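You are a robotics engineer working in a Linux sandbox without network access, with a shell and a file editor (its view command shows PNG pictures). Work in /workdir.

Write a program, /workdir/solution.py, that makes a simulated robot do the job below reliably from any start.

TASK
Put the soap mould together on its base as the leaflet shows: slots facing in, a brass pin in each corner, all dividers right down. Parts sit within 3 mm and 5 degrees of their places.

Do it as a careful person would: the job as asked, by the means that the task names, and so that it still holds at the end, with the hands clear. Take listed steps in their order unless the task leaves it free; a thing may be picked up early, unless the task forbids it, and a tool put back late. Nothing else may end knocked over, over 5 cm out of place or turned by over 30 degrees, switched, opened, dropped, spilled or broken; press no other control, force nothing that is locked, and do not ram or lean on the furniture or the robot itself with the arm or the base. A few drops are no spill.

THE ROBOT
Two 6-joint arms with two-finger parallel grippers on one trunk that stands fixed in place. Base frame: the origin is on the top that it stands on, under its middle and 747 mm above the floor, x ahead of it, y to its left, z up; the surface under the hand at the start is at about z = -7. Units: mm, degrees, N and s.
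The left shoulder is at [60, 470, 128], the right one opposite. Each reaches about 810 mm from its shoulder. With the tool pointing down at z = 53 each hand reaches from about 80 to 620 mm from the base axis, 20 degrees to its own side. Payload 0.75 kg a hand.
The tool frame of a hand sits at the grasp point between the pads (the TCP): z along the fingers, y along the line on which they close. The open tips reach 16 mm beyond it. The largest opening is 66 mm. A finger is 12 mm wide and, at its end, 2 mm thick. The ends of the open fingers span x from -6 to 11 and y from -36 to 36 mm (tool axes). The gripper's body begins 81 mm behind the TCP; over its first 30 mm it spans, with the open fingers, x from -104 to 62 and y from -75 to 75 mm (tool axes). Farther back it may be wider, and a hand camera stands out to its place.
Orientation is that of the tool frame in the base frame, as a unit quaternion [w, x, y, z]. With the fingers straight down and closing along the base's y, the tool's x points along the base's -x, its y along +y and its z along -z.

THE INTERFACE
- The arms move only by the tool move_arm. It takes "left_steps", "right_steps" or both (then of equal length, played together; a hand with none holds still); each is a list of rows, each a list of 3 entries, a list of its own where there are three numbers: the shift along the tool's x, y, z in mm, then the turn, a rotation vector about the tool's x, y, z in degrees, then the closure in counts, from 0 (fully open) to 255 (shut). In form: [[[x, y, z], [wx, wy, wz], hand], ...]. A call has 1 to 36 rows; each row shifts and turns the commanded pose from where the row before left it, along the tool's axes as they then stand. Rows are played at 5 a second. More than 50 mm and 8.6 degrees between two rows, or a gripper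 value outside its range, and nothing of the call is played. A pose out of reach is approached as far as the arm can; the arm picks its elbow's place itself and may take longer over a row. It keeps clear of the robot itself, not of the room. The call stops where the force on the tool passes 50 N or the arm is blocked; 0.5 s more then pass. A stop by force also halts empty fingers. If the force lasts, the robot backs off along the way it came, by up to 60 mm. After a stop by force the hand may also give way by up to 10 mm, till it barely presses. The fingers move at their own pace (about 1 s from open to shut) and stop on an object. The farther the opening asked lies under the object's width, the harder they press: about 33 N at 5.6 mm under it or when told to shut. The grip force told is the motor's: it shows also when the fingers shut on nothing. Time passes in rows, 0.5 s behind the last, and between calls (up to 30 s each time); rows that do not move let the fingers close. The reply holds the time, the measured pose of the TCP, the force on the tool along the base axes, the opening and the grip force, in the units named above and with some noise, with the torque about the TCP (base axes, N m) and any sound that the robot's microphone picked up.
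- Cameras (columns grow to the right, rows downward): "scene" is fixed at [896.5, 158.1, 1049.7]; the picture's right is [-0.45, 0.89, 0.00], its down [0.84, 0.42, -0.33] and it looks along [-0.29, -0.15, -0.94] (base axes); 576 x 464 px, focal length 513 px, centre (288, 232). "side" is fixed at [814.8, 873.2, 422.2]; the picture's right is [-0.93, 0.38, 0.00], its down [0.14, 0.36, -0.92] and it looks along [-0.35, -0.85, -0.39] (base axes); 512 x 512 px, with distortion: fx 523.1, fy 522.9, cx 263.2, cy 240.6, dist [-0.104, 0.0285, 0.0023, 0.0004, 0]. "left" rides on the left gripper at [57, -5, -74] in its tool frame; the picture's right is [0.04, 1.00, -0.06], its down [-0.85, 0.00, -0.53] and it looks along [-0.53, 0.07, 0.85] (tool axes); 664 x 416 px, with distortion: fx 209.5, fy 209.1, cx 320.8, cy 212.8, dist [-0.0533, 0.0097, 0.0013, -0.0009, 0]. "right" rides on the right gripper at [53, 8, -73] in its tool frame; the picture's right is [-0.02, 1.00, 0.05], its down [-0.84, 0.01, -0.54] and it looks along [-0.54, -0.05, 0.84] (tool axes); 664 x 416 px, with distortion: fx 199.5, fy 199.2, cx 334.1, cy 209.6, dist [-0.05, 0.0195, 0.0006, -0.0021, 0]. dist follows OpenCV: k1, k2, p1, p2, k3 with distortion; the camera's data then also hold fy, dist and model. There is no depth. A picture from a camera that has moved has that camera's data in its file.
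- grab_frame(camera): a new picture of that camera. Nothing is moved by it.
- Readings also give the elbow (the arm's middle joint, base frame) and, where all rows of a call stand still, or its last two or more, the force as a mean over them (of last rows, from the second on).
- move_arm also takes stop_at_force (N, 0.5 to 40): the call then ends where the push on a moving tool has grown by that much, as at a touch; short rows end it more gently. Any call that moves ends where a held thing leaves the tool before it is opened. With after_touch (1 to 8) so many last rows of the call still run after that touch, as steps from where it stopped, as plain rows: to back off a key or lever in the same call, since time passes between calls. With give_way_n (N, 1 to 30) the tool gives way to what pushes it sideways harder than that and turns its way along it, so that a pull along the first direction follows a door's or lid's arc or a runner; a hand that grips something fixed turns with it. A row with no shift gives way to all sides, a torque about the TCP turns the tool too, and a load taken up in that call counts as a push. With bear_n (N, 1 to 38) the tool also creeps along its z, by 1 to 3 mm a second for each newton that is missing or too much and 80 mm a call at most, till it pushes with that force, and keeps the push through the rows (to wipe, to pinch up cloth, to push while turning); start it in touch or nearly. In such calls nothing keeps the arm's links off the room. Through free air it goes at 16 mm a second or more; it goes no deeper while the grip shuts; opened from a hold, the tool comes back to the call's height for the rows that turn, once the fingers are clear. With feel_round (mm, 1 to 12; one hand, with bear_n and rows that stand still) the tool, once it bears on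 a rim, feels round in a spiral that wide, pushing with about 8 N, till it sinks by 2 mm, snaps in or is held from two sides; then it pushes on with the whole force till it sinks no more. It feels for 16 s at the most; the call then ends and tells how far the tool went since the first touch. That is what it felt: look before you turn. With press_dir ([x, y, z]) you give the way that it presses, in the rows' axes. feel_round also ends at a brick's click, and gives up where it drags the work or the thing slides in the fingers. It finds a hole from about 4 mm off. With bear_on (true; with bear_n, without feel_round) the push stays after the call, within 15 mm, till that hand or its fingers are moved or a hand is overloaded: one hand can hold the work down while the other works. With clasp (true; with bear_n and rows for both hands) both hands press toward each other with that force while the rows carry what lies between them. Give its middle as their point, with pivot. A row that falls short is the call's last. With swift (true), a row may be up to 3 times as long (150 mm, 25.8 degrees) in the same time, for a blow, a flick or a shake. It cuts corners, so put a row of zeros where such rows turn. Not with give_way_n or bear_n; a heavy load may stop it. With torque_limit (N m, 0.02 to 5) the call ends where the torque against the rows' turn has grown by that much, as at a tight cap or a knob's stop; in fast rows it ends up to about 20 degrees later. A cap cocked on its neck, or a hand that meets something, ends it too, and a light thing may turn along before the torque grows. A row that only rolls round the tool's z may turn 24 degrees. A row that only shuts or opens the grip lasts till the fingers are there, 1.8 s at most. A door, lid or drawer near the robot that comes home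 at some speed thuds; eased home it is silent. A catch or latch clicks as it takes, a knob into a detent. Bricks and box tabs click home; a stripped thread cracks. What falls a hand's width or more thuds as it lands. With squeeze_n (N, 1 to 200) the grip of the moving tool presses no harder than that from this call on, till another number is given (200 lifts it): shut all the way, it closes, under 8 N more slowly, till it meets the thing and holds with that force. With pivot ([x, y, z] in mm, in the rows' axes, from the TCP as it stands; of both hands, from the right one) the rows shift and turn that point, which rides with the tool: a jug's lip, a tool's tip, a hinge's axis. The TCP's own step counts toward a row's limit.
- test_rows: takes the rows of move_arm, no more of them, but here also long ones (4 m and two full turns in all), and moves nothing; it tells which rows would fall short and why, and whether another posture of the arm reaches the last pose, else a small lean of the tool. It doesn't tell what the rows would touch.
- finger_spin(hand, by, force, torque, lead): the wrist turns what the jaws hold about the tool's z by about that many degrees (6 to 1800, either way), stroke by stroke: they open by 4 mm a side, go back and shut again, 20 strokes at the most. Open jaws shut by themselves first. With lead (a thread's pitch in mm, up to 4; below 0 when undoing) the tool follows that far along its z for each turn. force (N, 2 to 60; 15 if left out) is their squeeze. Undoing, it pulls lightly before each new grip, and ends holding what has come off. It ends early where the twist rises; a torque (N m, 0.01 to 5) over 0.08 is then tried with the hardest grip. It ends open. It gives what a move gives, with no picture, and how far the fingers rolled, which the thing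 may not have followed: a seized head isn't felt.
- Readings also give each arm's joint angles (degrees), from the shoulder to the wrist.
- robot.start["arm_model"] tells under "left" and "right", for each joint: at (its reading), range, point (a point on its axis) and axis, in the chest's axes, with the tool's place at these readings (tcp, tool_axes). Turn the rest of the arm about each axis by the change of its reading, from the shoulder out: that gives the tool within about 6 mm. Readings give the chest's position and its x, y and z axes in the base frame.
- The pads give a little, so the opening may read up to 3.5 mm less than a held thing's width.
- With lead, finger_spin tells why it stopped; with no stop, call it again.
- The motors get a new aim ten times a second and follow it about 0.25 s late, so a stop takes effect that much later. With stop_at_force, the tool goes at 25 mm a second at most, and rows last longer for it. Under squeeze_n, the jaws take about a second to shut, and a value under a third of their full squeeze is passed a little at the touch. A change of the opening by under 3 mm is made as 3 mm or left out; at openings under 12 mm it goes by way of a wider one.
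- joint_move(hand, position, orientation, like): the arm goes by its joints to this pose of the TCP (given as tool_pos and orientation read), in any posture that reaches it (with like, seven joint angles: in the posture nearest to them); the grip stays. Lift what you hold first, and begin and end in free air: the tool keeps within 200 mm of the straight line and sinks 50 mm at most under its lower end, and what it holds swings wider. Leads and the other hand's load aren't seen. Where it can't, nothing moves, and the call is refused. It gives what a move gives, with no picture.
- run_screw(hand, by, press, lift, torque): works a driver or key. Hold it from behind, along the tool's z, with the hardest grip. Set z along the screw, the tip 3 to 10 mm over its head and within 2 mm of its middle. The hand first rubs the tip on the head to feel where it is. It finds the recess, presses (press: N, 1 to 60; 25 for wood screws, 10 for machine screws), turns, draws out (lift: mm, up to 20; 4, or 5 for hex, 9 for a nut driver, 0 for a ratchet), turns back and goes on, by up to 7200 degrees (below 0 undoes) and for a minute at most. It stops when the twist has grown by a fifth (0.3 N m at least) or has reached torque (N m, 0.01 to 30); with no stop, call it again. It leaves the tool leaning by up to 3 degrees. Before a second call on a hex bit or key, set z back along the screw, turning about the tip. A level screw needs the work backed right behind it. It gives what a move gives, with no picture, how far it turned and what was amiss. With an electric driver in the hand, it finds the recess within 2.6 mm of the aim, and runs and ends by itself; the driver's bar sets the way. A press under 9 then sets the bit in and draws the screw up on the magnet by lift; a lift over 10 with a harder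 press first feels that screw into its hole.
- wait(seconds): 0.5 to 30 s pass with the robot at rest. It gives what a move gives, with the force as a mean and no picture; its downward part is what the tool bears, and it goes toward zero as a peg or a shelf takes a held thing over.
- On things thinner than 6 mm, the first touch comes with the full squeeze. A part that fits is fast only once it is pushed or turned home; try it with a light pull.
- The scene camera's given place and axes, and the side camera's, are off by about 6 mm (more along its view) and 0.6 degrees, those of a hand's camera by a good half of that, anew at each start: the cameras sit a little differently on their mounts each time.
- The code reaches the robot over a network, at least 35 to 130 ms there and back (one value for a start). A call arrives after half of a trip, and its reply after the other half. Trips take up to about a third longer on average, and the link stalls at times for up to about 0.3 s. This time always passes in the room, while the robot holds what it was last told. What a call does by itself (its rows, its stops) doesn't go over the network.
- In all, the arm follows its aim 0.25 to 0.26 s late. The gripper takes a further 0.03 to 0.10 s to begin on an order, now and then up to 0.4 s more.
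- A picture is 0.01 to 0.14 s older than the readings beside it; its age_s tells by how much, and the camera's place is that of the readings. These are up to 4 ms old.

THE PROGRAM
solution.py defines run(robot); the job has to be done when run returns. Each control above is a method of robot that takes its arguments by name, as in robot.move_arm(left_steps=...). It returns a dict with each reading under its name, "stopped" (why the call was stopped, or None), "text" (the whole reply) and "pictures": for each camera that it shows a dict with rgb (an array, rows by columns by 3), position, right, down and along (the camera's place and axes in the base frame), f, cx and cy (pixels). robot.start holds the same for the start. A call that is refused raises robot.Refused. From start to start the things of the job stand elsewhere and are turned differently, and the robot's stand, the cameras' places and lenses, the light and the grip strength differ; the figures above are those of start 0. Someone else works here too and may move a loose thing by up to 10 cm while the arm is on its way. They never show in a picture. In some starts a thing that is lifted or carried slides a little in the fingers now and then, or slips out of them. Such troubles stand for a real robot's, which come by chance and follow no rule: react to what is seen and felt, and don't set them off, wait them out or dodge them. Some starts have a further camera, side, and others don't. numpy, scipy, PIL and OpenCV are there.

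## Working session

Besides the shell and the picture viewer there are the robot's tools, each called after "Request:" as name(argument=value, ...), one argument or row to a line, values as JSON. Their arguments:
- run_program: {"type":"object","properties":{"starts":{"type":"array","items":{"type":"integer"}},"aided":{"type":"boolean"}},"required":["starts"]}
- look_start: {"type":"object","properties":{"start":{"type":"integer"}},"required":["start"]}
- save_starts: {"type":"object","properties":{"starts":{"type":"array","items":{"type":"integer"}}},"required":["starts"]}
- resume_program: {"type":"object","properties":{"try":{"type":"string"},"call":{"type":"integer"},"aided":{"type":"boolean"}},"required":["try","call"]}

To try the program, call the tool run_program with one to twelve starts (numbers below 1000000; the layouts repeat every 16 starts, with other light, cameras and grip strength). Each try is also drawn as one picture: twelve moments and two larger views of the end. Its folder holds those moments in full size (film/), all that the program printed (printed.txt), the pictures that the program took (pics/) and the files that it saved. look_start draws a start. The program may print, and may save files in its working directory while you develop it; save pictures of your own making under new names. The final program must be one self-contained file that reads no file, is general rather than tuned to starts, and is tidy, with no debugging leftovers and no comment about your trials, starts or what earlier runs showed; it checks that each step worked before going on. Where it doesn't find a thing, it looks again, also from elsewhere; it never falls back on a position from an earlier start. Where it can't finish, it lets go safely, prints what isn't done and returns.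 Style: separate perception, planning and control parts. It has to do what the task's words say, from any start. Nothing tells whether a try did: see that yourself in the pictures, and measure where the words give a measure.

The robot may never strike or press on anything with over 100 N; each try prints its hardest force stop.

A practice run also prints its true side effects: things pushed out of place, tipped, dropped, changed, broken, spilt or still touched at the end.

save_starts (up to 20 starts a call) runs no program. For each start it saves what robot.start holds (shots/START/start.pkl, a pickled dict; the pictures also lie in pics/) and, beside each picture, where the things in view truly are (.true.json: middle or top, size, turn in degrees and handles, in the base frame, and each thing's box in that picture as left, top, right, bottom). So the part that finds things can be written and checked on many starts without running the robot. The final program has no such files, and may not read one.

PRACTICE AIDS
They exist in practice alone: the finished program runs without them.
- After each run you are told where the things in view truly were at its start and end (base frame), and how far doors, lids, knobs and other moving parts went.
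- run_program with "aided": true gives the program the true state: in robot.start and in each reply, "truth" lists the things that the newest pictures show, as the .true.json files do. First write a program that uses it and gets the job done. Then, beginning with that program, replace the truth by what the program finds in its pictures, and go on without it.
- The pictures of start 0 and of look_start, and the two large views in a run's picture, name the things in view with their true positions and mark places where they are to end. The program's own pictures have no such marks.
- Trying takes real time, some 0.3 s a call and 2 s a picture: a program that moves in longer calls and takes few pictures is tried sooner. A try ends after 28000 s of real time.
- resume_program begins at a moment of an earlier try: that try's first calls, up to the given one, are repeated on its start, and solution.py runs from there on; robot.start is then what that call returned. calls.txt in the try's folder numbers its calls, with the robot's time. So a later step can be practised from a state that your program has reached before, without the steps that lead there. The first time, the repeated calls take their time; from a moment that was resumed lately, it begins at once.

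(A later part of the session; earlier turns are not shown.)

```bash
cd /workdir; cat src/g_planning2.py
```

```text
# ======================================================================================================
# Planning: which hand takes which part how, and where it changes hands
# ======================================================================================================

HANDOVER_COST, DETOUR_COST = 1.6, 2.5
BACK_OFF = 60.0


def pinch(x, z, lean, flip, shallow=0.0):
    """The tool's pose in a part's frame, with the pads on its two faces at x and z."""
    return shift(x, 0, z) @ turn('y', lean) @ turn('z', flip) @ POINTING_DOWN @ move(-PAD - shallow * UP)


def symmetries(kind):
    return turn('z', np.arange(0, 360, 10) if kind == PIN else [0, 180] if kind in DIVIDERS else [0])


def opening_for(width, slack):
    return np.minimum(width + slack, FULL_OPENING)


def resemblance(poses, pose):
    return np.exp(-length((poses - pose)[..., :3, :] / (0.5, 0.5, 0.5, 10)).sum(-1) / 2)


def backed_off(grasps, distance=BACK_OFF):
    """Grasp poses drawn back from the part, along the fingers and somewhat more across the part."""
    return move(-distance * unit(grasps[..., :3, 2] * (0.5, 1, 1))) @ grasps


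@dataclass
class Grasps:
    """Ways to hold a part."""

    poses: np.ndarray  # of the tool, in the part's frame
    widths: np.ndarray
    slacks: np.ndarray  # how much wider the fingers come down
    costs: np.ndarray
    seating: np.ndarray  # the extra costs for seating the part so

    def __getitem__(self, index):
        return Grasps(*(column[index] for column in vars(self).values()))

    def clash(self, other):
        """For each pair of grasps, the cost of two hands having them at once."""
        mine, theirs = (apply(g.poses, HAND_BALLS[:, :3]).astype(np.float32) for g in (self, other))
        room = np.array([gap((hand, HAND_BALLS[:, 3]), (theirs, HAND_BALLS[:, 3])) for hand in mine])
        return 0.65 * tightness(room, 14, 40)


def grasp_families(kind, scale):
    """Groups of grasps: poses, the width, the slack, the cost and the cost of seating."""
    def sweep(low, high, step=10):
        leans = np.arange(low, high + 1, step)
        return combinations(np.unique(np.r_[leans, -leans]), (0, 180))

    def mirrored(places):
        return sorted({(k * x * scale, z * scale, cost) for x, z, cost in places for k in (1, -1)})

    if kind == PIN:
        lean, flip = sweep(0, 120)
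        blind = np.interp(lean * np.where(flip, -1, 1), (-80, -70, 10, 20, 50, 60), (2.5, 0, 0, 0.4, 0.4, 0))
        for shallow in (0, 3):
            yield (pinch(0, HEAD_MIDDLE * scale, lean, flip, shallow), 2 * HEAD_RADIUS * scale, 8, 0.2 * shallow,
                   (lean / 70) ** 2 + blind)
            for z in (14, 28, 42):
                by_shank = pinch(0, z * scale, *sweep(60, 165, 15), shallow + 0.5)
                yield by_shank, 5.6 * scale, 8, 0.2 + 0.1 * shallow, np.inf
        endwise = pinch(0, HEAD_MIDDLE * scale, 90, np.array([90, 270]), 7.1 + 2.8 * scale)
        yield endwise, (PIN_TOP - PIN_NECK) * scale, 8, 1.5, np.inf
        return
    _, half, top = np.multiply(SLABS[kind], scale)
    spots = {LONG_WALL: [(0, 31, 0), (45, 31, 0.6)], SHORT_WALL: [(13, 31, 0), (42, 31, 0.5)],
             LONG_DIVIDER: [(0, 29, 0), (45, 29, 0.4), (88, 29, 1.3)],
             CROSS_DIVIDER: [(0, 48, 0), (38, 31, 0.6)]}[kind]
    lean, flip = sweep(0, 60)
    for x, z, cost in mirrored(spots):
        yield pinch(x, z, lean, flip), 2 * half, 14, cost, (lean / 70) ** 2
    hemmed_in = {LONG_DIVIDER: [(45, 37, 4), (105, 37, 5)], CROSS_DIVIDER: [(0, 55, 3.5), (38, 37, 4), (58, 37, 4.5)]}
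    for x, z, cost in mirrored(hemmed_in.get(kind, [])):
        yield pinch(x, z, *sweep(0, 20, 20)), 2 * half, 5, cost, np.inf
    spots = [(28, 0, 0.3), (43, 0, 0.6), (60, 0, 1.2)] if kind == CROSS_DIVIDER else spots
    ways = [(90, 0), (-90, 0)] if kind in WALLS else [(90, 5), (90, 1), (75, 0), (105, 0)]
    for (x, _, cost), (roll, shallow) in itertools.product(mirrored(spots), ways):
        edgewise = turn('x', roll) @ pinch(x, 0, *sweep(0, 66 if kind in WALLS else 44, 22), shallow)
        yield shift(z=top / 2) @ edgewise, top, 8, 1 + cost + shallow / 8 + (roll % 90 > 0) / 2, np.inf


def all_grasps(kind, world):
    """The grasps in which the hand touches the part with its pads alone."""
    rows = [(poses, *(np.broadcast_to(value, len(poses)) for value in rest))
            for poses, *rest in grasp_families(kind, world.scale)]
    grasps = Grasps(*(np.concatenate(column) for column in zip(*rows)))
    room = np.array([[world.shapes[kind].distance(apply(pose, points)).min() for points in hand_points(round(w + 5))]
                     for pose, w in zip(grasps.poses, grasps.widths)])
    return grasps[(room > (1, 8)).all(1)]


def approach_costs(arm, tools, widths, slack, terrain, lift):
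    """The cost of coming straight down to each of these tool poses, with the fingers so much wider."""
    costs = reach(arm, tools, lift, terrain) + np.where(tools[..., 2, 2] < -0.25, 0, np.inf)
    openings = opening_for(widths, slack)
    for width, opening in set(zip(widths, openings)):
        chosen = np.isfinite(costs) & (widths == width) & (openings == opening)
        costs[chosen] += in_batches(partial(terrain.crowding, width=width, opening=opening), tools[chosen], 200)
    return costs


class Transfers:
    """The ways in which one kind of part can get from where it lies into its seats."""

    def __init__(self, kind, world, arms):
        self.kind, self.world, self.arms = kind, world, arms
        self.grasps, self.turns = all_grasps(kind, world), symmetries(kind)
        self.lift, self.overshoot = ENTRY[kind] * world.scale + 14, shift(z=-6 * (kind in DIVIDERS))
        x, z, yaw, pitch, roll = combinations((390, 450), (170, 220), np.arange(0, 360, 20),
                                              (-70, -35, 0, 35, 70), (-90, -45, 0, 45, 90))
        self.meetings = (shift(x, 0, world.table + z) @ turn('z', yaw) @ turn('y', pitch) @ turn('x', roll)
                         @ move(-world.shapes[kind].centre))
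        self.meeting_costs = z / 1000 + (kind != PIN) * ((pitch / 100) ** 2 + (roll / 150) ** 2)
        self.skyline = Terrain(world.table + 95, world.of_kind(LEAFLET))
        self.offers = [self.offer_costs(arm, self.grasps) for arm in arms]
        chances = np.exp(-10 * self.offers[0]).T @ np.exp(-10 * self.offers[1])
        with np.errstate(divide='ignore'):
            passing = HANDOVER_COST + self.grasps.clash(self.grasps) - np.minimum(np.log(chances) / 10, 0)
        self.passing = [passing, passing.T]

    def offer_costs(self, arm, grasps):
        """For each meeting place and grasp, the cost of a hand being there and backing off."""
        def at(meetings):
            near, far = (arm.linkage.joints(meetings[:, None] @ g) for g in (grasps.poses, backed_off(grasps.poses)))
            costs = strain(near) + strain(far) + np.where(np.abs(near - far).max(-1) < 30, 0, np.inf)
            easy = np.isfinite(costs)
            centres, radii = balls(arm, near[easy])
            costs[easy] += np.where(self.skyline.headroom(centres - np.outer(radii, UP), 45) > 10, 0, np.inf)
            return costs

        return in_batches(at, self.meetings, 100) + self.meeting_costs[:, None] / 2

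    def showing_place(self, arm):
        """The tool pose in which a hand turns the side of what it holds toward the other arm; or None."""
        held = replace(arm.grasp, poses=inverse(arm.load.local))[None]
        tools, watcher = self.meetings @ held.poses, self.arms[1 - self.arms.index(arm)]
        toward = unit((watcher.linkage.shoulder - tools[:, :3, 3]) * (1, 1, 0))
        costs = self.offer_costs(arm, held)[:, 0] - 3 * np.abs(np.sum(tools[:, :3, 1] * toward, 1))
        return tools[costs.argmin()] if np.isfinite(costs.min()) else None

    def pick_costs(self, arm, part, terrain):
        """For each of the part's symmetries and each grasp, the cost of picking it up."""
        tools = part.pose @ self.turns[:, None] @ self.grasps.poses
        slant = angle_between(tools[..., :3, 2], -UP)
        askew = np.abs(90 - angle_between(tools[..., :3, 1], UP))
        costs = approach_costs(arm, tools, self.grasps.widths, self.grasps.slacks, terrain, 35)
        return costs + self.grasps.costs + (slant / 80) ** 2 + (askew / 35) ** 2

    def seat_costs(self, arm, grasps, seats, terrain):
        """For each seat, symmetry and grasp, the cost of putting the part in."""
        places = np.array([seat.pose for seat in seats])
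        tools = self.overshoot @ places[:, None, None] @ self.turns[:, None] @ grasps.poses
        able = np.isfinite(grasps.seating)
        costs = np.full(tools.shape[:3], np.inf)
        costs[..., able] = approach_costs(arm, tools[:, :, able], grasps.widths[able], 8, terrain, self.lift)
        return 1.5 * costs + grasps.seating

    def to_go(self, final):
        """For each hand and grasp, the least cost up to the end, by way of up to three handovers."""
        costs = final
        for _ in range(3):
            costs = [np.minimum(final[k], (self.passing[k] + self.grasps.costs + costs[1 - k]).min(1)) for k in (0, 1)]
        return costs

    def to_hold(self, part, terrain):
        """For each hand and grasp, the least cost of coming to hold a part so."""
        picked = costs = [self.pick_costs(arm, part, terrain).min(0) for arm in self.arms]
        for _ in range(2):
            costs = [np.minimum(picked[k], (self.passing[k] + costs[1 - k]).min(1) + self.grasps.costs) for k in (0, 1)]
        return costs

    def remaining(self, seats, given_up=()):
        """The costs up to the end and the obstacles. A grasp that barely does, or was given up before, costs more."""
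        terrain, final = surroundings(self.world, *self.world.loose(self.kind), *[seat.occupant for seat in seats]), []
        for arm in self.arms:
            costs = np.sort(self.seat_costs(arm, self.grasps, seats, terrain), 1)
            doubt = sum(2 * resemblance(self.grasps.poses, pose) for holder, pose in given_up if holder is arm)
            final.append(np.minimum(costs[:, 2 if self.kind == PIN else 0], costs[:, 0] + 3).min(0) + doubt)
        return self.to_go(final), terrain

    def laying_costs(self):
        """For each grasp, the cost of leaving the part on the table."""
        if self.kind != PIN:
            return np.minimum(self.grasps.seating, 3)
        slant = np.abs(angle_between(self.grasps.poses[:, :3, 2], UP) - 90)
        return np.where(slant < 45, (slant / 45) ** 2, np.inf)

    def best_pick(self, parts, seats, obstacles=None):
        """The cheapest way to pick up one of these parts for one of these seats, or for putting it down again."""
        onward = self.remaining(seats)[0] if seats else [self.laying_costs()] * 2
        options = []
        for part in parts:
            terrain = Terrain(self.world.table, [body for body in obstacles or self.world.bodies if body is not part])
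            for arm, rest in zip(self.arms, onward):
                costs = self.pick_costs(arm, part, terrain) + rest
                for failed in part.failed_picks:
                    costs += 1.5 * resemblance(part.pose @ self.turns[:, None] @ self.grasps.poses, failed)
                k, g = np.unravel_index(costs.argmin(), costs.shape)
                options.append(Pick(costs[k, g], arm, part, self.turns[k], self.grasps[g]))
        return min(options, key=lambda option: option.cost)

    def next_move(self, arm, seats):
        """What to do with the part in a hand: seat it, or pass it to the other hand."""
        other = 1 - self.arms.index(arm)
        held = replace(arm.grasp, poses=inverse(arm.load.local))[None]
        onward, terrain = self.remaining(seats, arm.load.given_up)
        direct = np.min([self.seat_costs(arm, replace(held, poses=shift(z=short) @ held.poses), seats, terrain)[..., 0]
                         + short / 3 for short in (0, 2.5)], 0)
        passing = (self.offer_costs(arm, held) + self.offers[other] + held.clash(self.grasps)
                   + HANDOVER_COST + self.grasps.costs + onward[other])
        for index in np.argsort(passing, axis=None)[:60]:
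            m, g = np.unravel_index(index, passing.shape)
            if passing[m, g] >= direct.min():
                break
            taker, grasp = self.arms[other], self.grasps[g]
            giving = arm.linkage.joints(self.meetings[m] @ held.poses[0])
            taking = taker.linkage.joints(self.meetings[m] @ grasp.poses)
            waiting = self.meetings[m] @ backed_off(grasp.poses)
            if (gap(balls(arm, giving), balls(taker, taking)) > 13
                    and route(taker, waiting, terrain, loaded_balls(arm, giving))[1] > 15):
                return Handover(arm, taker, self.meetings[m], grasp)
        s, k = np.unravel_index(direct.argmin(), direct.shape)
        return Seating(arm, seats[s], self.turns[k]) if np.isfinite(direct[s, k]) else None


Pick = namedtuple('Pick', 'cost arm part turn grasp')
Handover = namedtuple('Handover', 'giver taker meeting grasp')
Seating = namedtuple('Seating', 'arm seat turn')


def next_pick(world, transfers, kind):
    """The pick that does most for a kind of part: of one for its seat or a better place, or of what is in its way."""
    parts, seats = world.loose(kind), world.free_seats(kind)
    for choice, limit in ((list(filter(world.precarious, parts)), 3 * DETOUR_COST), (parts, DETOUR_COST)):
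        if choice and (plan := transfers[kind].best_pick(choice, seats)).cost < limit:
            return plan
    options = [(plan.cost, plan)]
    for part in [part for part in parts if part.moves < 2]:
        plan = transfers[kind].best_pick([part], [])
        options.append((plan.cost + DETOUR_COST + HANDOVER_COST + 3 * (kind != PIN), plan))
    clearing = [transfers[slab.kind].best_pick([slab], []) for slab in world.loose(*SLABS) if slab.kind != kind]
    clearing = {plan.part: plan for plan in clearing if np.isfinite(plan.cost) and plan.part.moves < 2}
    unhindered = transfers[kind].best_pick(parts, seats, [body for body in world.bodies if body not in clearing])
    hand = apply(unhindered.part.pose @ unhindered.turn @ unhindered.grasp.poses, HAND_BALLS[:, :3])
    for slab, plan in clearing.items():
        room = np.min(slab.shape.distance(apply(inverse(slab.pose), hand)) - HAND_BALLS[:, 3])
        if room < 25:
            options.append((unhindered.cost + DETOUR_COST + 1 + plan.cost / 10 + room / 20, plan))
    return min(options, key=lambda option: option[0])[1]


def walled_in(world, base_pose):
    """The obstacles that will be there once the walls stand on the base in this pose."""
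    return world.of_kind(WALL_BOARD, PIN_BOARD, LEAFLET) + [Node(BASE, base_pose, world.base.shape)] + [
        Node(seat.kind, base_pose @ seat.local, world.shapes[seat.kind]) for seat in world.seats if seat.kind in WALLS]


def early_pick(world, transfer, base_pose):
    """The pick of a pin that the walls would put out of reach, if there is one."""
    for pin in [pin for pin in world.loose(PIN) if not pin.moves and not leaning(pin, 1)]:
        now, later = (transfer.best_pick([pin], [], bodies) for bodies in (world.bodies, walled_in(world, base_pose)))
        if now.cost + DETOUR_COST < later.cost:
            return now
    return None


def touches_on(point):
    """Tool poses that set the shut fingertips down on a point, and the cost of leaning so."""
    lean, bearing, roll = combinations((0, 12, 24, 36, 48), np.arange(0, 360, 20), (90, 270))
    return (move(point) @ turn('z', bearing) @ turn('y', lean) @ turn('z', roll - bearing) @ POINTING_DOWN
            @ shift(-PAD[0], 0, -FINGERTIP)), lean / 30


def pushing_place(seat, arms):
    """An arm, the seat and the tool's pose on the part, for pressing it down near its higher end; or None."""
    part, world = seat.occupant, seat.world
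    half, _, top = SLABS.get(seat.kind, (0, 0, PIN_TOP))
    touches, leans = touches_on(np.multiply((np.sign(part.pose[2, 0]) * min(half, 45), 0, top), world.scale))
    terrain = surroundings(world, part)
    costs = [approach_costs(arm, part.pose @ touches, 0 * leans, 0, terrain, 35) + leans for arm in arms]
    a, k = np.unravel_index(np.argmin(costs), np.shape(costs))
    return (arms[a], seat, touches[k]) if np.isfinite(costs[a][k]) else None


def free_pulls(part, world, terrain):
    """Shifts that a lying part can make without running into anything, each with a cost for where it ends."""
    bearing, distance = combinations(heading(part.pose) + np.arange(0, 360, 15), (20, 45, 80, 120, 160))
    pulls = turn('z', bearing)[:, :3, 0] * distance[:, None]
    points = apply(part.pose, part.shape.edge_points[0][::3]) + 3 * UP
    room = terrain.headroom(points + np.linspace(0, 1, 12)[:, None, None] * pulls[:, None, None], 0)
    free = (room.min(1) > np.minimum(room[:, 0] - 1, 0)) & (world.outside(part.centre + pulls) < 30)
    costs = (distance / 120 + np.abs(length(part.centre + pulls - SHOULDERS[:, None]).min(0) - 380) / 150
             + sum(terrain.headroom(points + pulls[:, None], margin) < 0 for margin in (7, 15, 25)))
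    return [(pulls[k], costs[k]) for k in np.argsort(costs) if free[k]]


def nudge_plan(part, world, transfer):
    """An arm, a lying part, a touch on it and the pull that takes it to where it can be picked up; or None."""
    terrain, seats, options = surroundings(world, part), world.free_seats(part.kind), []
    others = [body for body in world.bodies if body is not part]
    touches, leans = touches_on(apply(part.pose, 22 * UP) + part.shape.high[1] * UP)
    for pull, cost in free_pulls(part, world, terrain)[:24]:
        picking = transfer.best_pick([Body(part.kind, move(pull) @ part.pose, part.shape)], seats, others).cost
        cost += min(picking, 14 - length(pull) / 40)
        for arm in transfer.arms:
            costs = sum(approach_costs(arm, move(k * pull) @ touches, 0 * leans, 0, terrain, 35) for k in (0, 0.5, 1))
            k = np.argmin(costs + leans)
            options.append((costs[k] + leans[k] + cost, arm, part, touches[k], pull))
    cost, *best = min(options, key=lambda option: option[0], default=[np.inf])
    return best if np.isfinite(cost) else None


def resting_poses(part, scale):
    """How a held part can be left on a level face at the origin: the best way first, and last just as it hangs."""
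    corners = apply(POINTING_DOWN @ part.local, part.shape.corners)
    foot = np.r_[corners[:, :2].mean(0), min(corners[:, 2].min(), -FINGERTIP)]
    hanging = turn('z', [0, 180]) @ move(-foot) @ POINTING_DOWN @ part.local
    if part.kind == PIN:
        lying = shift(-PIN_TOP / 2 * scale, 0, 2.4 * scale) @ turn('y', 83)
        return [lying @ turn('z', np.arange(0, 360, 30)), hanging]
    upright, flat, _ = postures(part.kind, scale)
    return [upright.poses, flat.poses[0] @ turn('z', [0, 180]), hanging]


def free_spot(arm, world, transfer):
    """A clear place on the table, between the things and the robot, for leaving the held part on; or None."""
    part = arm.load
    obstacles = [body for body in world.of_kind(*SEATS) if body is not part] + walled_in(world, world.base.pose)
    terrain = Terrain(world.table, obstacles)
    x, y, yaw = combinations(np.arange(220, 700, 20), np.arange(-650, 650, 20), np.arange(0, 360, 30))
    spots = shift(x, y, world.table) @ turn('z', yaw)
    feet = apply(spots, np.outer(np.linspace(-0.5, 0.5, 9), (np.max(part.shape.high - part.shape.low), 0, 0)) + UP)
    outside = world.outside(feet).max(1)
    from_robot = np.min([length(feet - foot).min(1) for foot in (*SHOULDERS, np.zeros(3))], 0)
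    costs = (outside.clip(0) / 60 + tightness(from_robot, 170, 270)
             + sum(0.4 * (terrain.headroom(feet, margin) < 0) for margin in (45, 60)))
    for pin in world.loose(PIN):
        costs += np.clip(2 - length(feet - pin.centre).min(1) / 60, 0, 2)
    clear = (outside < 70) & np.isfinite(costs) & (terrain.headroom(feet, 32) > 0)
    for rests in resting_poses(part, world.scale):
        poses = (spots[clear, None] @ rests).reshape(-1, 4, 4)
        tools, widths = poses @ inverse(part.local), np.full(len(poses), arm.grasp.widths)
        total = np.repeat(costs[clear], len(rests)) + approach_costs(arm, tools, widths, 14, terrain, 50)
        total += np.abs(tools[:, 2, 1]) + 2 * (terrain.headroom(apply(tools, HAND_BALLS[7:, :3]), 60) < 0)
        if np.isfinite(total).any():
            good = distinct(np.repeat(spots[clear], len(rests), 0), total.min() + 1 - total, 8, 30)
            choices = [Body(part.kind, pose, part.shape) for pose in poses[good]]
            return transfer.best_pick(choices, world.free_seats(part.kind), obstacles).part.pose
    return None


# ======================================================================================================
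# Planning: drawing the base and the pin board into reach
# ======================================================================================================

MOST_SHIFT, MOST_TURN, GYRATION = 40.0, 22.0, 120.0
Drag = namedtuple('Drag', 'arm stand grasp width poses')


def dragged(pose, grasps, pulls):
    """The poses that a thing on the table runs through when a point of it is pulled along a straight line."""
    poses = [np.broadcast_to(pose, grasps.shape)]
    for _ in range(5):
        lever = np.cross(UP, (poses[-1] @ grasps - poses[-1])[:, :3, 3])
        swing = np.sum(lever * pulls / 5, 1) / (GYRATION ** 2 + length(lever) ** 2)
        poses.append(move(pulls / 5 - lever * swing[:, None]) @ poses[-1] @ turn('z', np.degrees(swing)))
    return np.stack(poses[1:], 1)


def has_room(stand, poses, terrain, margin):
    """Whether the base or a board is clear of other things in each of these poses."""
    edges = stand.shape.edge_points[0]
    footprint = edges[edges[:, 2] < stand.shape.low[2] + 3][::3]
    return in_batches(lambda batch: terrain.headroom(apply(batch, footprint), margin) > 0, poses, 200)


def board_drag(world, arms):
    """The drag, by a pair of its clips, that brings the pin board's far end closest to an arm; or None."""
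    board, scale = world.pin_board, world.scale
    arm = min(arms, key=lambda arm: length(arm.linkage.shoulder - board.centre))
    x, y, lean, flip, bearing, share = combinations(*CLIPS, (-20, 0, 20), (0, 180), range(120, 241, 15), (0.6, 0.8, 1))
    grasps, width = shift(x * scale, y * scale) @ turn('z', 90) @ pinch(0, 10, lean, flip), 16 * scale
    paths = dragged(board.pose, grasps, (board.pose @ turn('z', bearing))[:, :3, 0] * share[:, None] * MOST_SHIFT)
    ends, others = paths[:, -1], surroundings(world, board, *world.on_board, *world.of_kind(PIN))
    costs = (approach_costs(arm, board.pose @ grasps, np.full(len(x), width), 11, surroundings(world, board), 30)
             + reach(arm, ends @ grasps, 30, others) + np.where(has_room(board, ends, others, 3), 0, np.inf)
             + length(apply(ends, PIN_STOCK.mean(0)) - arm.linkage.shoulder) / 8 + np.abs(lean) / 50 + x / 100)
    k = costs.argmin()
    return Drag(arm, board, grasps[k], width, paths[k]) if np.isfinite(costs[k]) and not board.moves else None


class BaseMover:
    """Finds the pose, close to the base's own, in which the seats are easiest to reach, and drags toward it."""

    OUT_OF_REACH = 25.0

    def __init__(self, world, arms, transfers, home):
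        self.world, self.arms, self.home = world, arms, home
        self.terrain = surroundings(world, *world.mould, *[arm.load for arm in arms])
        self.options, built = [], world.mould
        for transfer in transfers:
            seats = world.free_seats(transfer.kind)
            self.options += [self.seat_options(transfer, seat, holding, Terrain(world.table, built))
                             for holding in [self.holding_costs(transfer)] for seat in seats]
            built += [Node(seat.kind, seat.pose, world.shapes[seat.kind]) for seat in seats]
        for self.most_shift in (MOST_SHIFT, 75.0, 120.0):
            self.target = self.best_pose()
            if self.seat_costs(self.target[None]).max(initial=0) < self.OUT_OF_REACH:
                break

    def holding_costs(self, transfer):
        parts = self.world.loose(transfer.kind)
        costs = [transfer.to_hold(part, surroundings(self.world, *parts)) for part in parts]
        return np.min(costs + [np.full((2, len(transfer.grasps.poses)), 6)], 0)

    @staticmethod
    def seat_options(transfer, seat, holding, terrain):
        """The tool poses, in the base's frame, that fill a seat, their costs for each arm, and the lift."""
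        able = np.isfinite(transfer.grasps.seating)
        grasps, turns = transfer.grasps[able], transfer.turns[::3 if seat.kind == PIN else 1]
        tools = seat.local @ turns[:, None] @ grasps.poses
        width = grasps.widths[0]
        crowding = terrain.crowding(transfer.overshoot @ seat.world.base.pose @ tools, width, width + 8)
        costs = 1.5 * crowding + grasps.seating + holding[:, None, able]
        return tools[np.isfinite(crowding)], costs[:, np.isfinite(crowding)], transfer.lift

    def seat_costs(self, poses):
        """For each free seat and each pose of the base, the cost of filling the seat."""
        return np.reshape([[(1.5 * reach(arm, poses[:, None] @ tools, lift, self.terrain) + cost).min(
            1, initial=self.OUT_OF_REACH) for arm, cost in zip(self.arms, costs)]
            for tools, costs, lift in self.options], (-1, 2, len(poses))).min(1)

    def costs(self, poses):
        return in_batches(lambda batch: self.seat_costs(batch).sum(0), poses, 40)

    def distance(self, poses, pose):
        turned = np.radians(wrap(heading(poses) - heading(pose)))
        return np.hypot(length((poses - pose)[..., :2, 3]), GYRATION * turned)

    def excess(self, poses):
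        """How much of the allowed shift or turn is used up."""
        return np.maximum(length((poses - self.home)[..., :2, 3]) / self.most_shift,
                          np.abs(wrap(heading(poses) - heading(self.home))) / MOST_TURN)

    def clear(self, poses, margin):
        return has_room(self.world.base, poses, self.terrain, margin)

    def best_pose(self):
        steps = np.linspace(-0.97, 0.97, 9)
        x, y, yaw = combinations(steps * self.most_shift, steps * self.most_shift, steps * MOST_TURN)
        poses = shift(x, y) @ self.home @ turn('z', yaw)
        poses = poses[(self.excess(poses) <= 1) & (x <= 10) & (self.clear(poses, 8) | (self.excess(poses) < 0.01))]
        nearness = np.exp(-(self.distance(poses[:, None], poses) / 11) ** 2)
        return poses[(nearness @ self.costs(poses) / nearness.sum(1) + self.distance(poses, self.home) / 60).argmin()]

    def good_enough(self):
        now, best = self.costs(np.array([self.world.base.pose, self.target]))
        return self.excess(self.world.base.pose) < 1.08 and now < best + 2.5

    def next_drag(self):
        """The drag, by the base's rim, that comes closest to the target; or None."""
        base, scale = self.world.base.pose, self.world.scale
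        side, along, lean, flip = combinations(range(4), np.linspace(-1, 1, 9), (-35, -20, 0, 20, 35), (0, 180))
        grasps = (turn('z', 90 * side) @ shift(0, np.where(side % 2, 135.5, 88.5) * scale)
                  @ pinch(along * np.where(side % 2, 66, 115) * scale, 7 + np.abs(lean) / 25, lean, flip))
        best, least = None, self.distance(base, self.target) - 2
        terrain = surroundings(self.world, self.world.base, *[arm.load for arm in self.arms])
        for arm in [arm for arm in self.arms if not arm.load]:
            costs = 8 * approach_costs(arm, base @ grasps, np.full(len(grasps), 11), 11, terrain, 30)
            g, x, y = combinations(np.flatnonzero(np.isfinite(costs)), *[np.arange(-15, 16, 7.5)] * 2)
            paths = dragged(base, grasps[g], (self.target @ grasps[g] - base @ grasps[g])[:, :3, 3] * (1, 1, 0)
                            + np.c_[x, y, 0 * x])
            ends = paths[:, -1]
            costs = (costs[g] + np.abs(lean[g]) / 12 + 8 * reach(arm, ends @ grasps[g], 30, self.terrain)
                     + self.distance(ends, self.target) + 60 * np.maximum(self.excess(ends) - 1, 0)
                     + 3 * np.sum(~self.clear(paths, 2), 1))
            if costs.min(initial=np.inf) < least:
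                k = costs.argmin()
                least, best = costs[k], Drag(arm, self.world.base, grasps[g[k]], 10 * scale, paths[k])
        return best
```

```bash
cd /workdir; cat src/e_finding.py
```

```text
# ======================================================================================================
# Perception: finding things of unknown place
# ======================================================================================================

WORKSPACE = np.array([(60.0, -760.0), (860.0, 760.0)])
TONE_SPREAD = {WOOD: (0.35, 0.25, 0.35), WHITE: (0.35, 0.22, 0.22), BLUE: (0.55, 0.35, 0.3)}


@dataclass
class Posture:
    """How a kind of thing may rest: its poses over a level spot, and the plain face that then shows."""

    kind: str
    poses: np.ndarray
    face: np.ndarray
    material: int

    def probes(self):
        """Points just inside the face's edges, points just outside, and the edge that each is on."""
        inside, outside = [], []
        for a, b, c in zip(self.face, np.roll(self.face, -1, 0), np.roll(self.face, -2, 0)):
            count = int(np.clip(length(b - a) / 14, 2, 12))
            points = a + np.outer(np.arange(count) + 0.5, b - a) / count
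            points = points[np.abs(points[:, 0]) > (26 if self.kind == CROSS_DIVIDER else -1)]
            inside.append(points + unit(c - b) * min(4, length(c - b) / 2))
            outside.append(points - unit(c - b) * 4)
        return np.vstack(inside + outside), np.repeat(np.arange(4), [len(points) for points in inside])


def postures(kind, scale):
    """The usual posture of a kind first, then those it falls into: flat, or leaning on something."""
    def rectangle(x, y, z):
        return np.array([(-x, -y, z), (x, -y, z), (x, y, z), (-x, y, z)]) * scale

    both_ways = turn('z', [0, 180])
    if kind in THICKNESS:
        x, y, z, material = {BASE: (112.5, 65.5, LINER_TOP, WHITE), WALL_BOARD: (135, 115, 0, BLUE),
                             PIN_BOARD: (125, 95, 0, BLUE)}[kind]
        poses = shift(z=THICKNESS[kind] * scale) @ both_ways[:1 + (kind == PIN_BOARD)]
        return [Posture(kind, poses, rectangle(x, y, z + THICKNESS[kind]), material)]
    x, y, z = SLABS[kind]
    material = WOOD if kind in WALLS else WHITE
    flat = shift(z=y * scale) @ both_ways @ turn('x', 90) @ shift(z=-z / 2 * scale)
    side, aslant = rectangle(x, z / 2, 2 * y), turn('x', 50) @ shift(y=z / 2 * scale)
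    return [Posture(kind, both_ways[:1], rectangle(x, y, z), material), Posture(kind, flat, side, material),
            Posture(kind, aslant @ flat[1:], apply(aslant, side), material)]


class Scan:
    """A picture together with what the known bodies hide and explain in it."""

    def __init__(self, view, bodies):
        self.view = view
        grid = np.mgrid[1:view.size[1]:3, 1:view.size[0]:3][::-1].transpose(1, 2, 0)
        depth, index, material, _ = cast(bodies, view.eye, view.rays(grid.reshape(-1, 2)))
        depth, index, material = (
            cv2.resize(np.float32(a).reshape(grid.shape[:2]), view.size.tolist(), interpolation=cv2.INTER_NEAREST)
            for a in (depth.clip(0, 9e3), index, material))
        taken = np.isin(index, [k for k, body in enumerate(bodies) if body.kind in DIVIDERS])
        self.depth = np.minimum(depth, cv2.erode(np.where(taken, depth - 9, 9e3), np.ones((5, 5))))
        table, wood, pin = (cv2.dilate(np.uint8(material == m), np.ones((7, 7))) > 0 for m in (TABLE, WOOD, BRASS))
        table_tone = palette_in(view, bodies)[TABLE, 0, 2]
        background = np.select([wood, table], [table_tone - 0.25, table_tone], max(table_tone, -0.25))
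        self.yellow = np.float32((background - view.tone[..., 2]) * ~pin)

    def at(self, image, points):
        """An image's values at these points, and what this picture's word counts for there."""
        pixels, distance = self.view.project(points), length(points - self.view.eye)
        shown = self.view.sees(pixels) & (lookup(self.depth, pixels) > distance - 6)
        return lookup(image, pixels), shown * np.minimum(1, 1.3 * self.view.focal[0] / distance) ** 2


def looks_like(tones, material):
    return np.exp(-((((tones - tone(PALETTE[material, 0])) / TONE_SPREAD[material]) ** 2).sum(-1) / 4) ** 2)


def face_merit(scans, posture, spots):
    """For each spot, how much the pictures look like the face's colour within an edge all round."""
    probes, edge = posture.probes()
    points = apply(spots, probes)
    total, seen = np.zeros((2, len(spots), len(edge)))
    for scan in scans:
        (inside, outside), (weight, _) = (np.split(a, 2, 1) for a in scan.at(scan.view.tone, points))
        step = length(inside - outside) if posture.material != WHITE else (inside - outside)[..., 0]
        total += weight * looks_like(inside, posture.material) * np.clip(step / 0.25, 0, 1) ** 2
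        seen += weight
    merit = total / np.maximum(seen, 0.15)
    weakest = np.minimum(merit[:, edge == 0].mean(1), merit[:, edge == 2].mean(1))
    overall = total.sum(1) / np.maximum(seen, 0.15).sum(1)
    return (overall + weakest) / 2 if posture.kind in SLABS else overall


def face_edges(scan, posture, level):
    """The straight edges, laid on a level, that have the face's colour on their left."""
    ends = scan.view.on_level(scan.view.segments, level).reshape(-1, 2, 3)
    ends = ends[((ends[..., :2] > WORKSPACE[0]) & (ends[..., :2] < WORKSPACE[1])).all((1, 2))]
    ends = np.vstack([ends, ends[:, ::-1]])
    tones, weight = scan.at(scan.view.tone, ends.mean(1) + 2.5 * np.cross(UP, unit(ends[:, 1] - ends[:, 0])))
    worth = looks_like(tones, posture.material) * np.sqrt(weight) * np.minimum(length(ends[:, 1] - ends[:, 0]), 50)
    return ends[np.argsort(-worth)[:min(100, np.sum(worth > 8))]]


def face_spots(scans, posture, level, count):
    """The likeliest spots for a face, grown from the straight edges in the pictures."""
    rng = np.random.default_rng(0)
    ends = np.vstack([face_edges(scan, posture, level + posture.face[0, 2]) for scan in scans])
    x, y, _ = (ends[:, 1] - ends[:, 0]).T
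    spots = []
    for k in range(1 if posture.kind in SLABS else 2):
        for share in (0, 0.5, 1):
            anchor = posture.face[k] + share * (posture.face[k + 1] - posture.face[k])
            spots.append(move(ends[:, 0] + share * (ends[:, 1] - ends[:, 0]))
                         @ turn('z', np.degrees(np.arctan2(y, x)) - 90 * k) @ move(-anchor))
    spots = np.concatenate(spots)
    if not len(spots):
        return []
    spots = spots[distinct(spots, face_merit(scans, posture, spots), 5 * count + 10, 8)]
    for spread in ((30, 2, 1.5), (12, 3, 1.5), (5, 1.2, 0.8), (2, 0.6, 0.4)):
        x, y, yaw = (rng.normal(size=(50, 3)) * spread * (rng.random((50, 3)) < 0.6) * (np.arange(50) > 0)[:, None]).T
        trials = spots[:, None] @ shift(x, y) @ turn('z', yaw)
        merit = face_merit(scans, posture, trials.reshape(-1, 4, 4)).reshape(len(spots), -1)
        spots = trials[np.arange(len(spots)), merit.argmax(1)]
    return [(merit[k].max(), spots[k]) for k in distinct(spots, merit.max(1), count, 12)]


def distinct(spots, merit, count, gap):
    """The indices of the best spots that do not lie on one another."""
    merit, chosen = merit.copy(), []
    while len(chosen) < count and merit.max() >= 0:
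        chosen.append(merit.argmax())
        relative = inverse(spots[chosen[-1]]) @ spots
        near = (np.abs(relative[:, :2, 3]) < (4 * gap, gap)).all(1)
        merit[near & (np.abs(wrap(heading(relative), 180)) < gap)] = -1
    return chosen


def rough_scale(views, table):
    """The size of the parts, going by the base's white liner."""
    scales, scans = np.arange(0.9, 1.11, 0.025), [Scan(view, []) for view in views]
    merits = [sum(merit for merit, _ in face_spots(scans, postures(BASE, k)[0], table, 1)) for k in scales]
    return scales[np.argmax(merits)]


def leaflet_pose(scan, table):
    """The likeliest pose for the leaflet and its merit, going by the two rows of four drawings on it."""
    rng = np.random.default_rng(0)
    x, y = combinations(np.arange(4) * 100 - 157, (65, 198))
    inked, blank = [(-25, 0), (25, 0), (0, -16), (0, 14)], [(-28, -44), (0, -50), (28, -50), (-22, 50)]
    probes = np.c_[x, y][:, None] + (inked + blank)
    probes = apply(turn('x', LEAFLET_SLOPE), np.c_[probes.reshape(-1, 2), np.zeros(64)])
    ink = cv2.blur(cv2.morphologyEx(scan.view.tone[..., 0], cv2.MORPH_OPEN, np.ones((5, 5))), (5, 5))

    def drawn(poses):
        light, weight = (a.reshape(-1, 8, 2, 4) for a in scan.at(ink, apply(poses, probes)))
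        darker = np.median(light[:, :, 1], (1, 2))[:, None, None, None] - light
        likely = np.stack([np.clip(darker[:, :, 0] / 0.25, 0, 1), np.exp(-(darker[:, :, 1] / 0.15) ** 2)], 2)
        return np.where(weight > 0, likely, 0.55).mean(3).prod(2).mean(1)

    x, y, yaw = combinations(np.arange(100, 500, 10), np.arange(-550, 550, 16), np.arange(30, 150, 6))
    trials = shift(x, y, table) @ turn('z', yaw)
    for spread in (8, 4, 2, 0):
        merit = in_batches(drawn, trials, 2000)
        best = trials[np.argsort(-merit)[:40]]
        x, y, yaw = rng.normal(size=(3, 2000)) * spread
        trials = np.repeat(best, 50, 0) @ shift(x, y) @ turn('z', yaw / 3)
    return merit.max(), best[0]


def pin_poses(scans, world, count):
    """The likeliest poses for pins: a yellow blob in all pictures, with a yellow streak from it."""
    grid = np.stack(np.meshgrid(*(np.arange(a, b, 4.0) for a, b in WORKSPACE.T), [0.0], indexing='ij'), -1)[:, :, 0]
    levels = world.table + world.scale * np.array([9, 21, 33, 45, 57, 69, 78, 87])
    total, seen = np.zeros((2, len(levels)) + grid.shape[:2], np.float32)
    for scan, (k, level) in itertools.product(scans, enumerate(levels)):
        yellow, weight = scan.at(scan.yellow, grid + level * UP)
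        core = cv2.morphologyEx(yellow.clip(0), cv2.MORPH_OPEN, np.ones((3, 3)))
        blob = cv2.blur(cv2.morphologyEx(core, cv2.MORPH_TOPHAT, np.ones((9, 9))), (3, 3))
        total[k] += weight * np.tanh(blob / 0.35) ** 2
        seen[k] += weight
    merit, poses = total / (seen + 0.4), []
    for _ in range(count):
        k, i, j = np.unravel_index(merit.argmax(), merit.shape)
        merit[max(k - 2, 0):k + 3, max(i - 4, 0):i + 5, max(j - 4, 0):j + 5] = 0
        poses.append(pin_near(scans, world, grid[i, j] + levels[k] * UP))
    return poses


def pin_near(scans, world, head):
    """The merit and the pose of the likeliest pin with its head near a point."""
    rng = np.random.default_rng(0)
    heads, axes = np.tile(head, (600, 1)), unit(rng.normal(size=(600, 3)))
    behind = np.array([-4, 0, 4, 14, 22, 30, 38, 46, 56]) * world.scale
    across = np.where(behind < 5, [[-14], [-5], [5], [14]], [[-7], [-0.5], [0.5], [7]]) * world.scale
    for spread in (4.0, 3.0, 3.0, 2.0, 1.0, 0.5):
        line = heads[:, None] - behind[:, None] * axes[:, None]
        total, seen = np.zeros((2,) + line.shape[:2])
        for scan in scans:
            side = unit(np.cross(axes, heads - scan.view.eye))
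            yellow, weight = scan.at(scan.yellow, line[:, None] + across[..., None] * side[:, None, None])
            ridge = yellow[:, 1:3].min(1) - np.maximum(yellow[:, ::3].max(1), -0.4 * (behind > 5))
            total += weight[:, 1:3].min(1) * np.tanh(np.maximum(ridge, 0) / 0.3) ** 2
            seen += weight[:, 1:3].min(1)
        merit = ((total + 0.08) / (seen + 0.3)).mean(1) * (line[:, -1, 2] > world.table - 2)
        best = np.repeat(np.argsort(-merit * (heads[:, 2] > world.table + 5))[:15], 20)
        jitter = rng.normal(size=(2, 300, 3)) * spread * (np.arange(300) > 0)[:, None]
        heads, axes = heads[best] + jitter[0], unit(axes[best] + jitter[1] / 35)
    return merit.max(), move(heads[0]) @ align(UP, axes[0]) @ shift(z=-HEAD_MIDDLE * world.scale)


def exposure(view, points, bodies):
    """The share of these points that a camera has in free sight."""
    depth = cast(bodies, view.eye, unit(points - view.eye))[0]
    return np.mean(view.sees(view.project(points)) & (depth > length(points - view.eye) - 4))


def best_views(views, bodies, body, count):
    """The views that show most of a body."""
    points = apply(body.pose, body.shape.edge_points[0][::12])
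    sizes = [exposure(view, points, bodies) * view.focal[0] / length(body.centre - view.eye) for view in views]
    return [views[k] for k in np.argsort(sizes)[::-1][:count] if sizes[k] > 0.05]


def edge_support(outlines, body):
    """A body's edge points in its own frame, and how well the pictures show each."""
    points = np.vstack([o.points[o.of(body)] for o in outlines] + [np.zeros((0, 3))])
    return apply(inverse(body.pose), points), np.concatenate([o.support()[o.of(body)] for o in outlines] + [[]])


def evidence(outlines, body):
    """How well the pictures bear out a body's edges, from 0 to 1; its weakest stretch counts extra."""
    points, support = edge_support(outlines, body)
    if len(support) < 8:
        return 0.0
    stretches = np.array_split(support[np.argsort(points[:, 2 if body.kind == PIN else 0])], 5)
    return 0.6 * support.mean() + 0.4 * min(stretch.mean() for stretch in stretches)


def standing(outlines, wall):
    """The evidence that a wall's top is still there, which is full where little of it is in sight."""
    points, support = edge_support(outlines, wall)
    return np.r_[support[points[:, 2] > 35], np.ones(15)].mean()


def relocate(draw, freedom, jumps, needed=0.0):
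    """Fits a body anew from each of several starts, and leaves it where the evidence is clearly best."""
    body = freedom.node
    home = best = body.local
    most = max(evidence(draw(), body) + 0.1, needed)
    for jump in jumps:
        freedom.restart(home @ freedom.offset @ from_twist(jump) @ inverse(freedom.offset))
        search(draw(), freedom)
        outlines = draw()
        refine(outlines, [freedom])
        merit = evidence(outlines, body) * min(1, sum(map(len, outlines)) / 40)
        if merit > most:
            best, most = body.local, merit
    freedom.restart(best)


def leaning(body, spread):
    """The freedom of an upright pin, which stands in a hole and can only lean; None for anything else."""
    if body.kind == PIN and angle_between(body.pose[:3, 2], UP) < 10:
        return Freedom(body, (0.5, 0.5, 0.4, spread, spread, 0.01), body.pose)
    return None


def fallen(body):
    return body.kind in SLABS and body.pose[2, 2] < 0.9


def examine(views, bodies, body, freedom=None, doubt=0):
    """Fits a body to the pictures and gives the evidence for it, as if `doubt` more edge points spoke against it."""
    views, bodies = best_views(views, bodies, body, 5), bodies + [body]
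    tilt = 0.1 if body.kind in THICKNESS else 5
    spread = (5, 5, 5, 14, 4, 4) if fallen(body) else (4, 4, 1.5, tilt, tilt if body.kind == PIN else tilt / 5, 2)
    freedom = freedom or leaning(body, 2.5) or Freedom(body, spread)
    for widths in ((5, 4), (3, 2), (1.5, 1.0, 0.8))[not fallen(body):]:
        outlines = [Outline(view, bodies, [body], spacing=2.5) for view in views]
        refine(outlines, [freedom], widths)
    return evidence(outlines, body) / (1 + doubt / max(sum(map(len, outlines)), 1))


def slot_side(views, bodies, wall):
    """How much more the wall's +y side shows dark slots than its other side does."""
    scale = wall.shape.high[2] / WALL_TOP
    x, k = combinations(SLOTS if wall.kind == LONG_WALL else [0], range(5))
    spots = np.c_[x, np.array([(8.3, 16), (8.3, 24), (8.3, 32), (8.3, 38), (6.2, 46.3)])[k]] * scale
    total, seen = np.zeros((2, 2))
    for view, (side, sign) in itertools.product(views, enumerate((1, -1))):
        points = apply(wall.pose, spots * (1, sign, 1) + np.outer((-9, 9, -1.5, 0, 1.5), (1, 0, 0))[:, None])
        pixels, sight = view.project(points), (points - view.eye).reshape(-1, 3)
        free = (cast(bodies, view.eye, unit(sight))[0] > length(sight) - 0.3).reshape(5, -1)
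        weight = (free & view.sees(pixels)).all(0) * np.minimum(length(pixels[1] - pixels[0]) / 18, 1) ** 2
        light = lookup(view.tone, pixels)[..., 0]
        total[side] += weight @ np.tanh((light[:2].min(0) - light[2:].min(0)) / 0.25).clip(0)
        seen[side] += weight.sum()
    return -np.diff((total + 0.3) / (seen + 1))[0]


def plausible(body, world):
    """Whether a body rests on something, and not where another one or the table is known to be."""
    edges = body.shape.edge_points[0][::5]
    points = apply(body.pose, np.vstack([edges * (1, 1, k) for k in (1, 0.8, 0.6, 0.4, 0.2)[:1 + 4 * fallen(body)]]))
    lowest = points[:, 2].min() - world.table
    below = points[(points[:, 2] < points[:, 2].min() + 5) | (body.kind == PIN or fallen(body))] - 7 * UP
    rests = lowest < 9
    points[:, 2] = np.maximum(points[:, 2], world.table + 6.5)
    for other in world.bodies:
        gaps, drops, core = (other.shape.distance(apply(inverse(other.pose), p))
                             for p in (points, below, [body.centre]))
        same_sort = (other.kind in THICKNESS) == (body.kind in THICKNESS)
        sunk = np.mean(gaps < -4) > (0.5 if body.kind == PIN else 0.1) or (fallen(body) and core[0] < -0.8)
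        printed = other.kind == LEAFLET and body.kind in SLABS and gaps.max() < 22
        if sunk or printed or (same_sort and np.mean(gaps < 2.5) > 0.3):
            return False
        rests |= drops.min() < 2.5
    return rests and lowest > -7 and (body.kind in THICKNESS or world.outside(body.centre) < 130)


def find_stand(kind, view, world):
    """Adds the base or a board to the world, where a picture shows its plain face best."""
    posture = postures(kind, world.scale)[0]
    for merit, spot in face_spots([Scan(view, world.bodies)], posture, world.table, 12):
        rivals = [Node(kind, pose, world.shapes[kind]) for pose in spot @ posture.poses if merit > 0.12]
        scores = {body: examine([view], world.bodies, body) for body in rivals if plausible(body, world)}
        if scores and max(scores.values()) > 0.25:
            world.add(kind, max(scores, key=scores.get).pose)
            return


def guesses(kind, scans, world, thorough):
    """Poses in which the pictures seem to show a part of a kind, each with its merit."""
    if kind == PIN:
        holes = [*world.pin_holes] + [seat.pose for seat in world.free_seats(PIN) if seat.tries]
        return [(1, pose) for pose in holes] + pin_poses(scans, world, 14)
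    upright, flat, aslant = postures(kind, world.scale)
    floors, tops = (0, THICKNESS[PIN_BOARD], THICKNESS[BASE] + LINER_TOP), (25, THICKNESS[BASE] + WALL_TOP)
    rests = [(upright, level) for level in floors]
    if thorough:
        rests += [(flat, level) for level in floors + tops] + [(aslant, level) for level in floors]
    return [(merit, spot @ pose) for posture, level in rests
            for merit, spot in face_spots(scans, posture, world.table + level * world.scale, 12)
            for pose in posture.poses]


def find(kinds, views, world, thorough=True):
    """Adds the missing parts of these kinds to the world, the most evident first.

    Only a thorough search takes in parts that have fallen over or are poorly seen.
    """
    def assess(body):
        score = examine(views, world.bodies, body, doubt=6 if body.kind == PIN else 45)
        if fallen(body):
            flat = postures(body.kind, world.scale)[1]
            spots = body.pose @ inverse(flat.poses[:1] @ turn('z', [0, 180]))
            score *= min(1, 0.6 + 0.8 * face_merit(scans, flat, spots)[spots[:, 2, 2].argmax()])
        return score

    if not any(map(world.missing, kinds)):
        return
    scans = [Scan(view, world.bodies) for view in views]
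    rivals = [Node(kind, pose, world.shapes[kind]) for kind in filter(world.missing, kinds)
              for merit, pose in guesses(kind, scans, world, thorough) if merit > 0.12]
    scores = {body: assess(body) for body in rivals if plausible(body, world)}
    for body in sorted(scores, key=scores.get, reverse=True):
        needed = ((0.33 if body.kind in WALLS else 0.42) if thorough else 0.55) + world.mistrust(body)
        if world.missing(body.kind) and scores[body] > needed - 0.1 and plausible(body, world):
            x, flip = combinations((0, -12, 12, -24, 24)[:5 if body.kind in SLABS else 1],
                                   (0, 180)[:2 if body.kind in WALLS else 1])
            nearby = [Node(body.kind, pose, body.shape) for pose in body.pose @ shift(x) @ turn('z', flip)]
            scores |= {each: assess(each) * plausible(each, world) for each in nearby}
            body = max(nearby, key=scores.get)
            if scores[body] > needed:
                backward = body.kind in WALLS and slot_side(views, world.bodies + [body], body) < 0
                world.add(body.kind, body.pose @ turn('z', 180 * backward))
```

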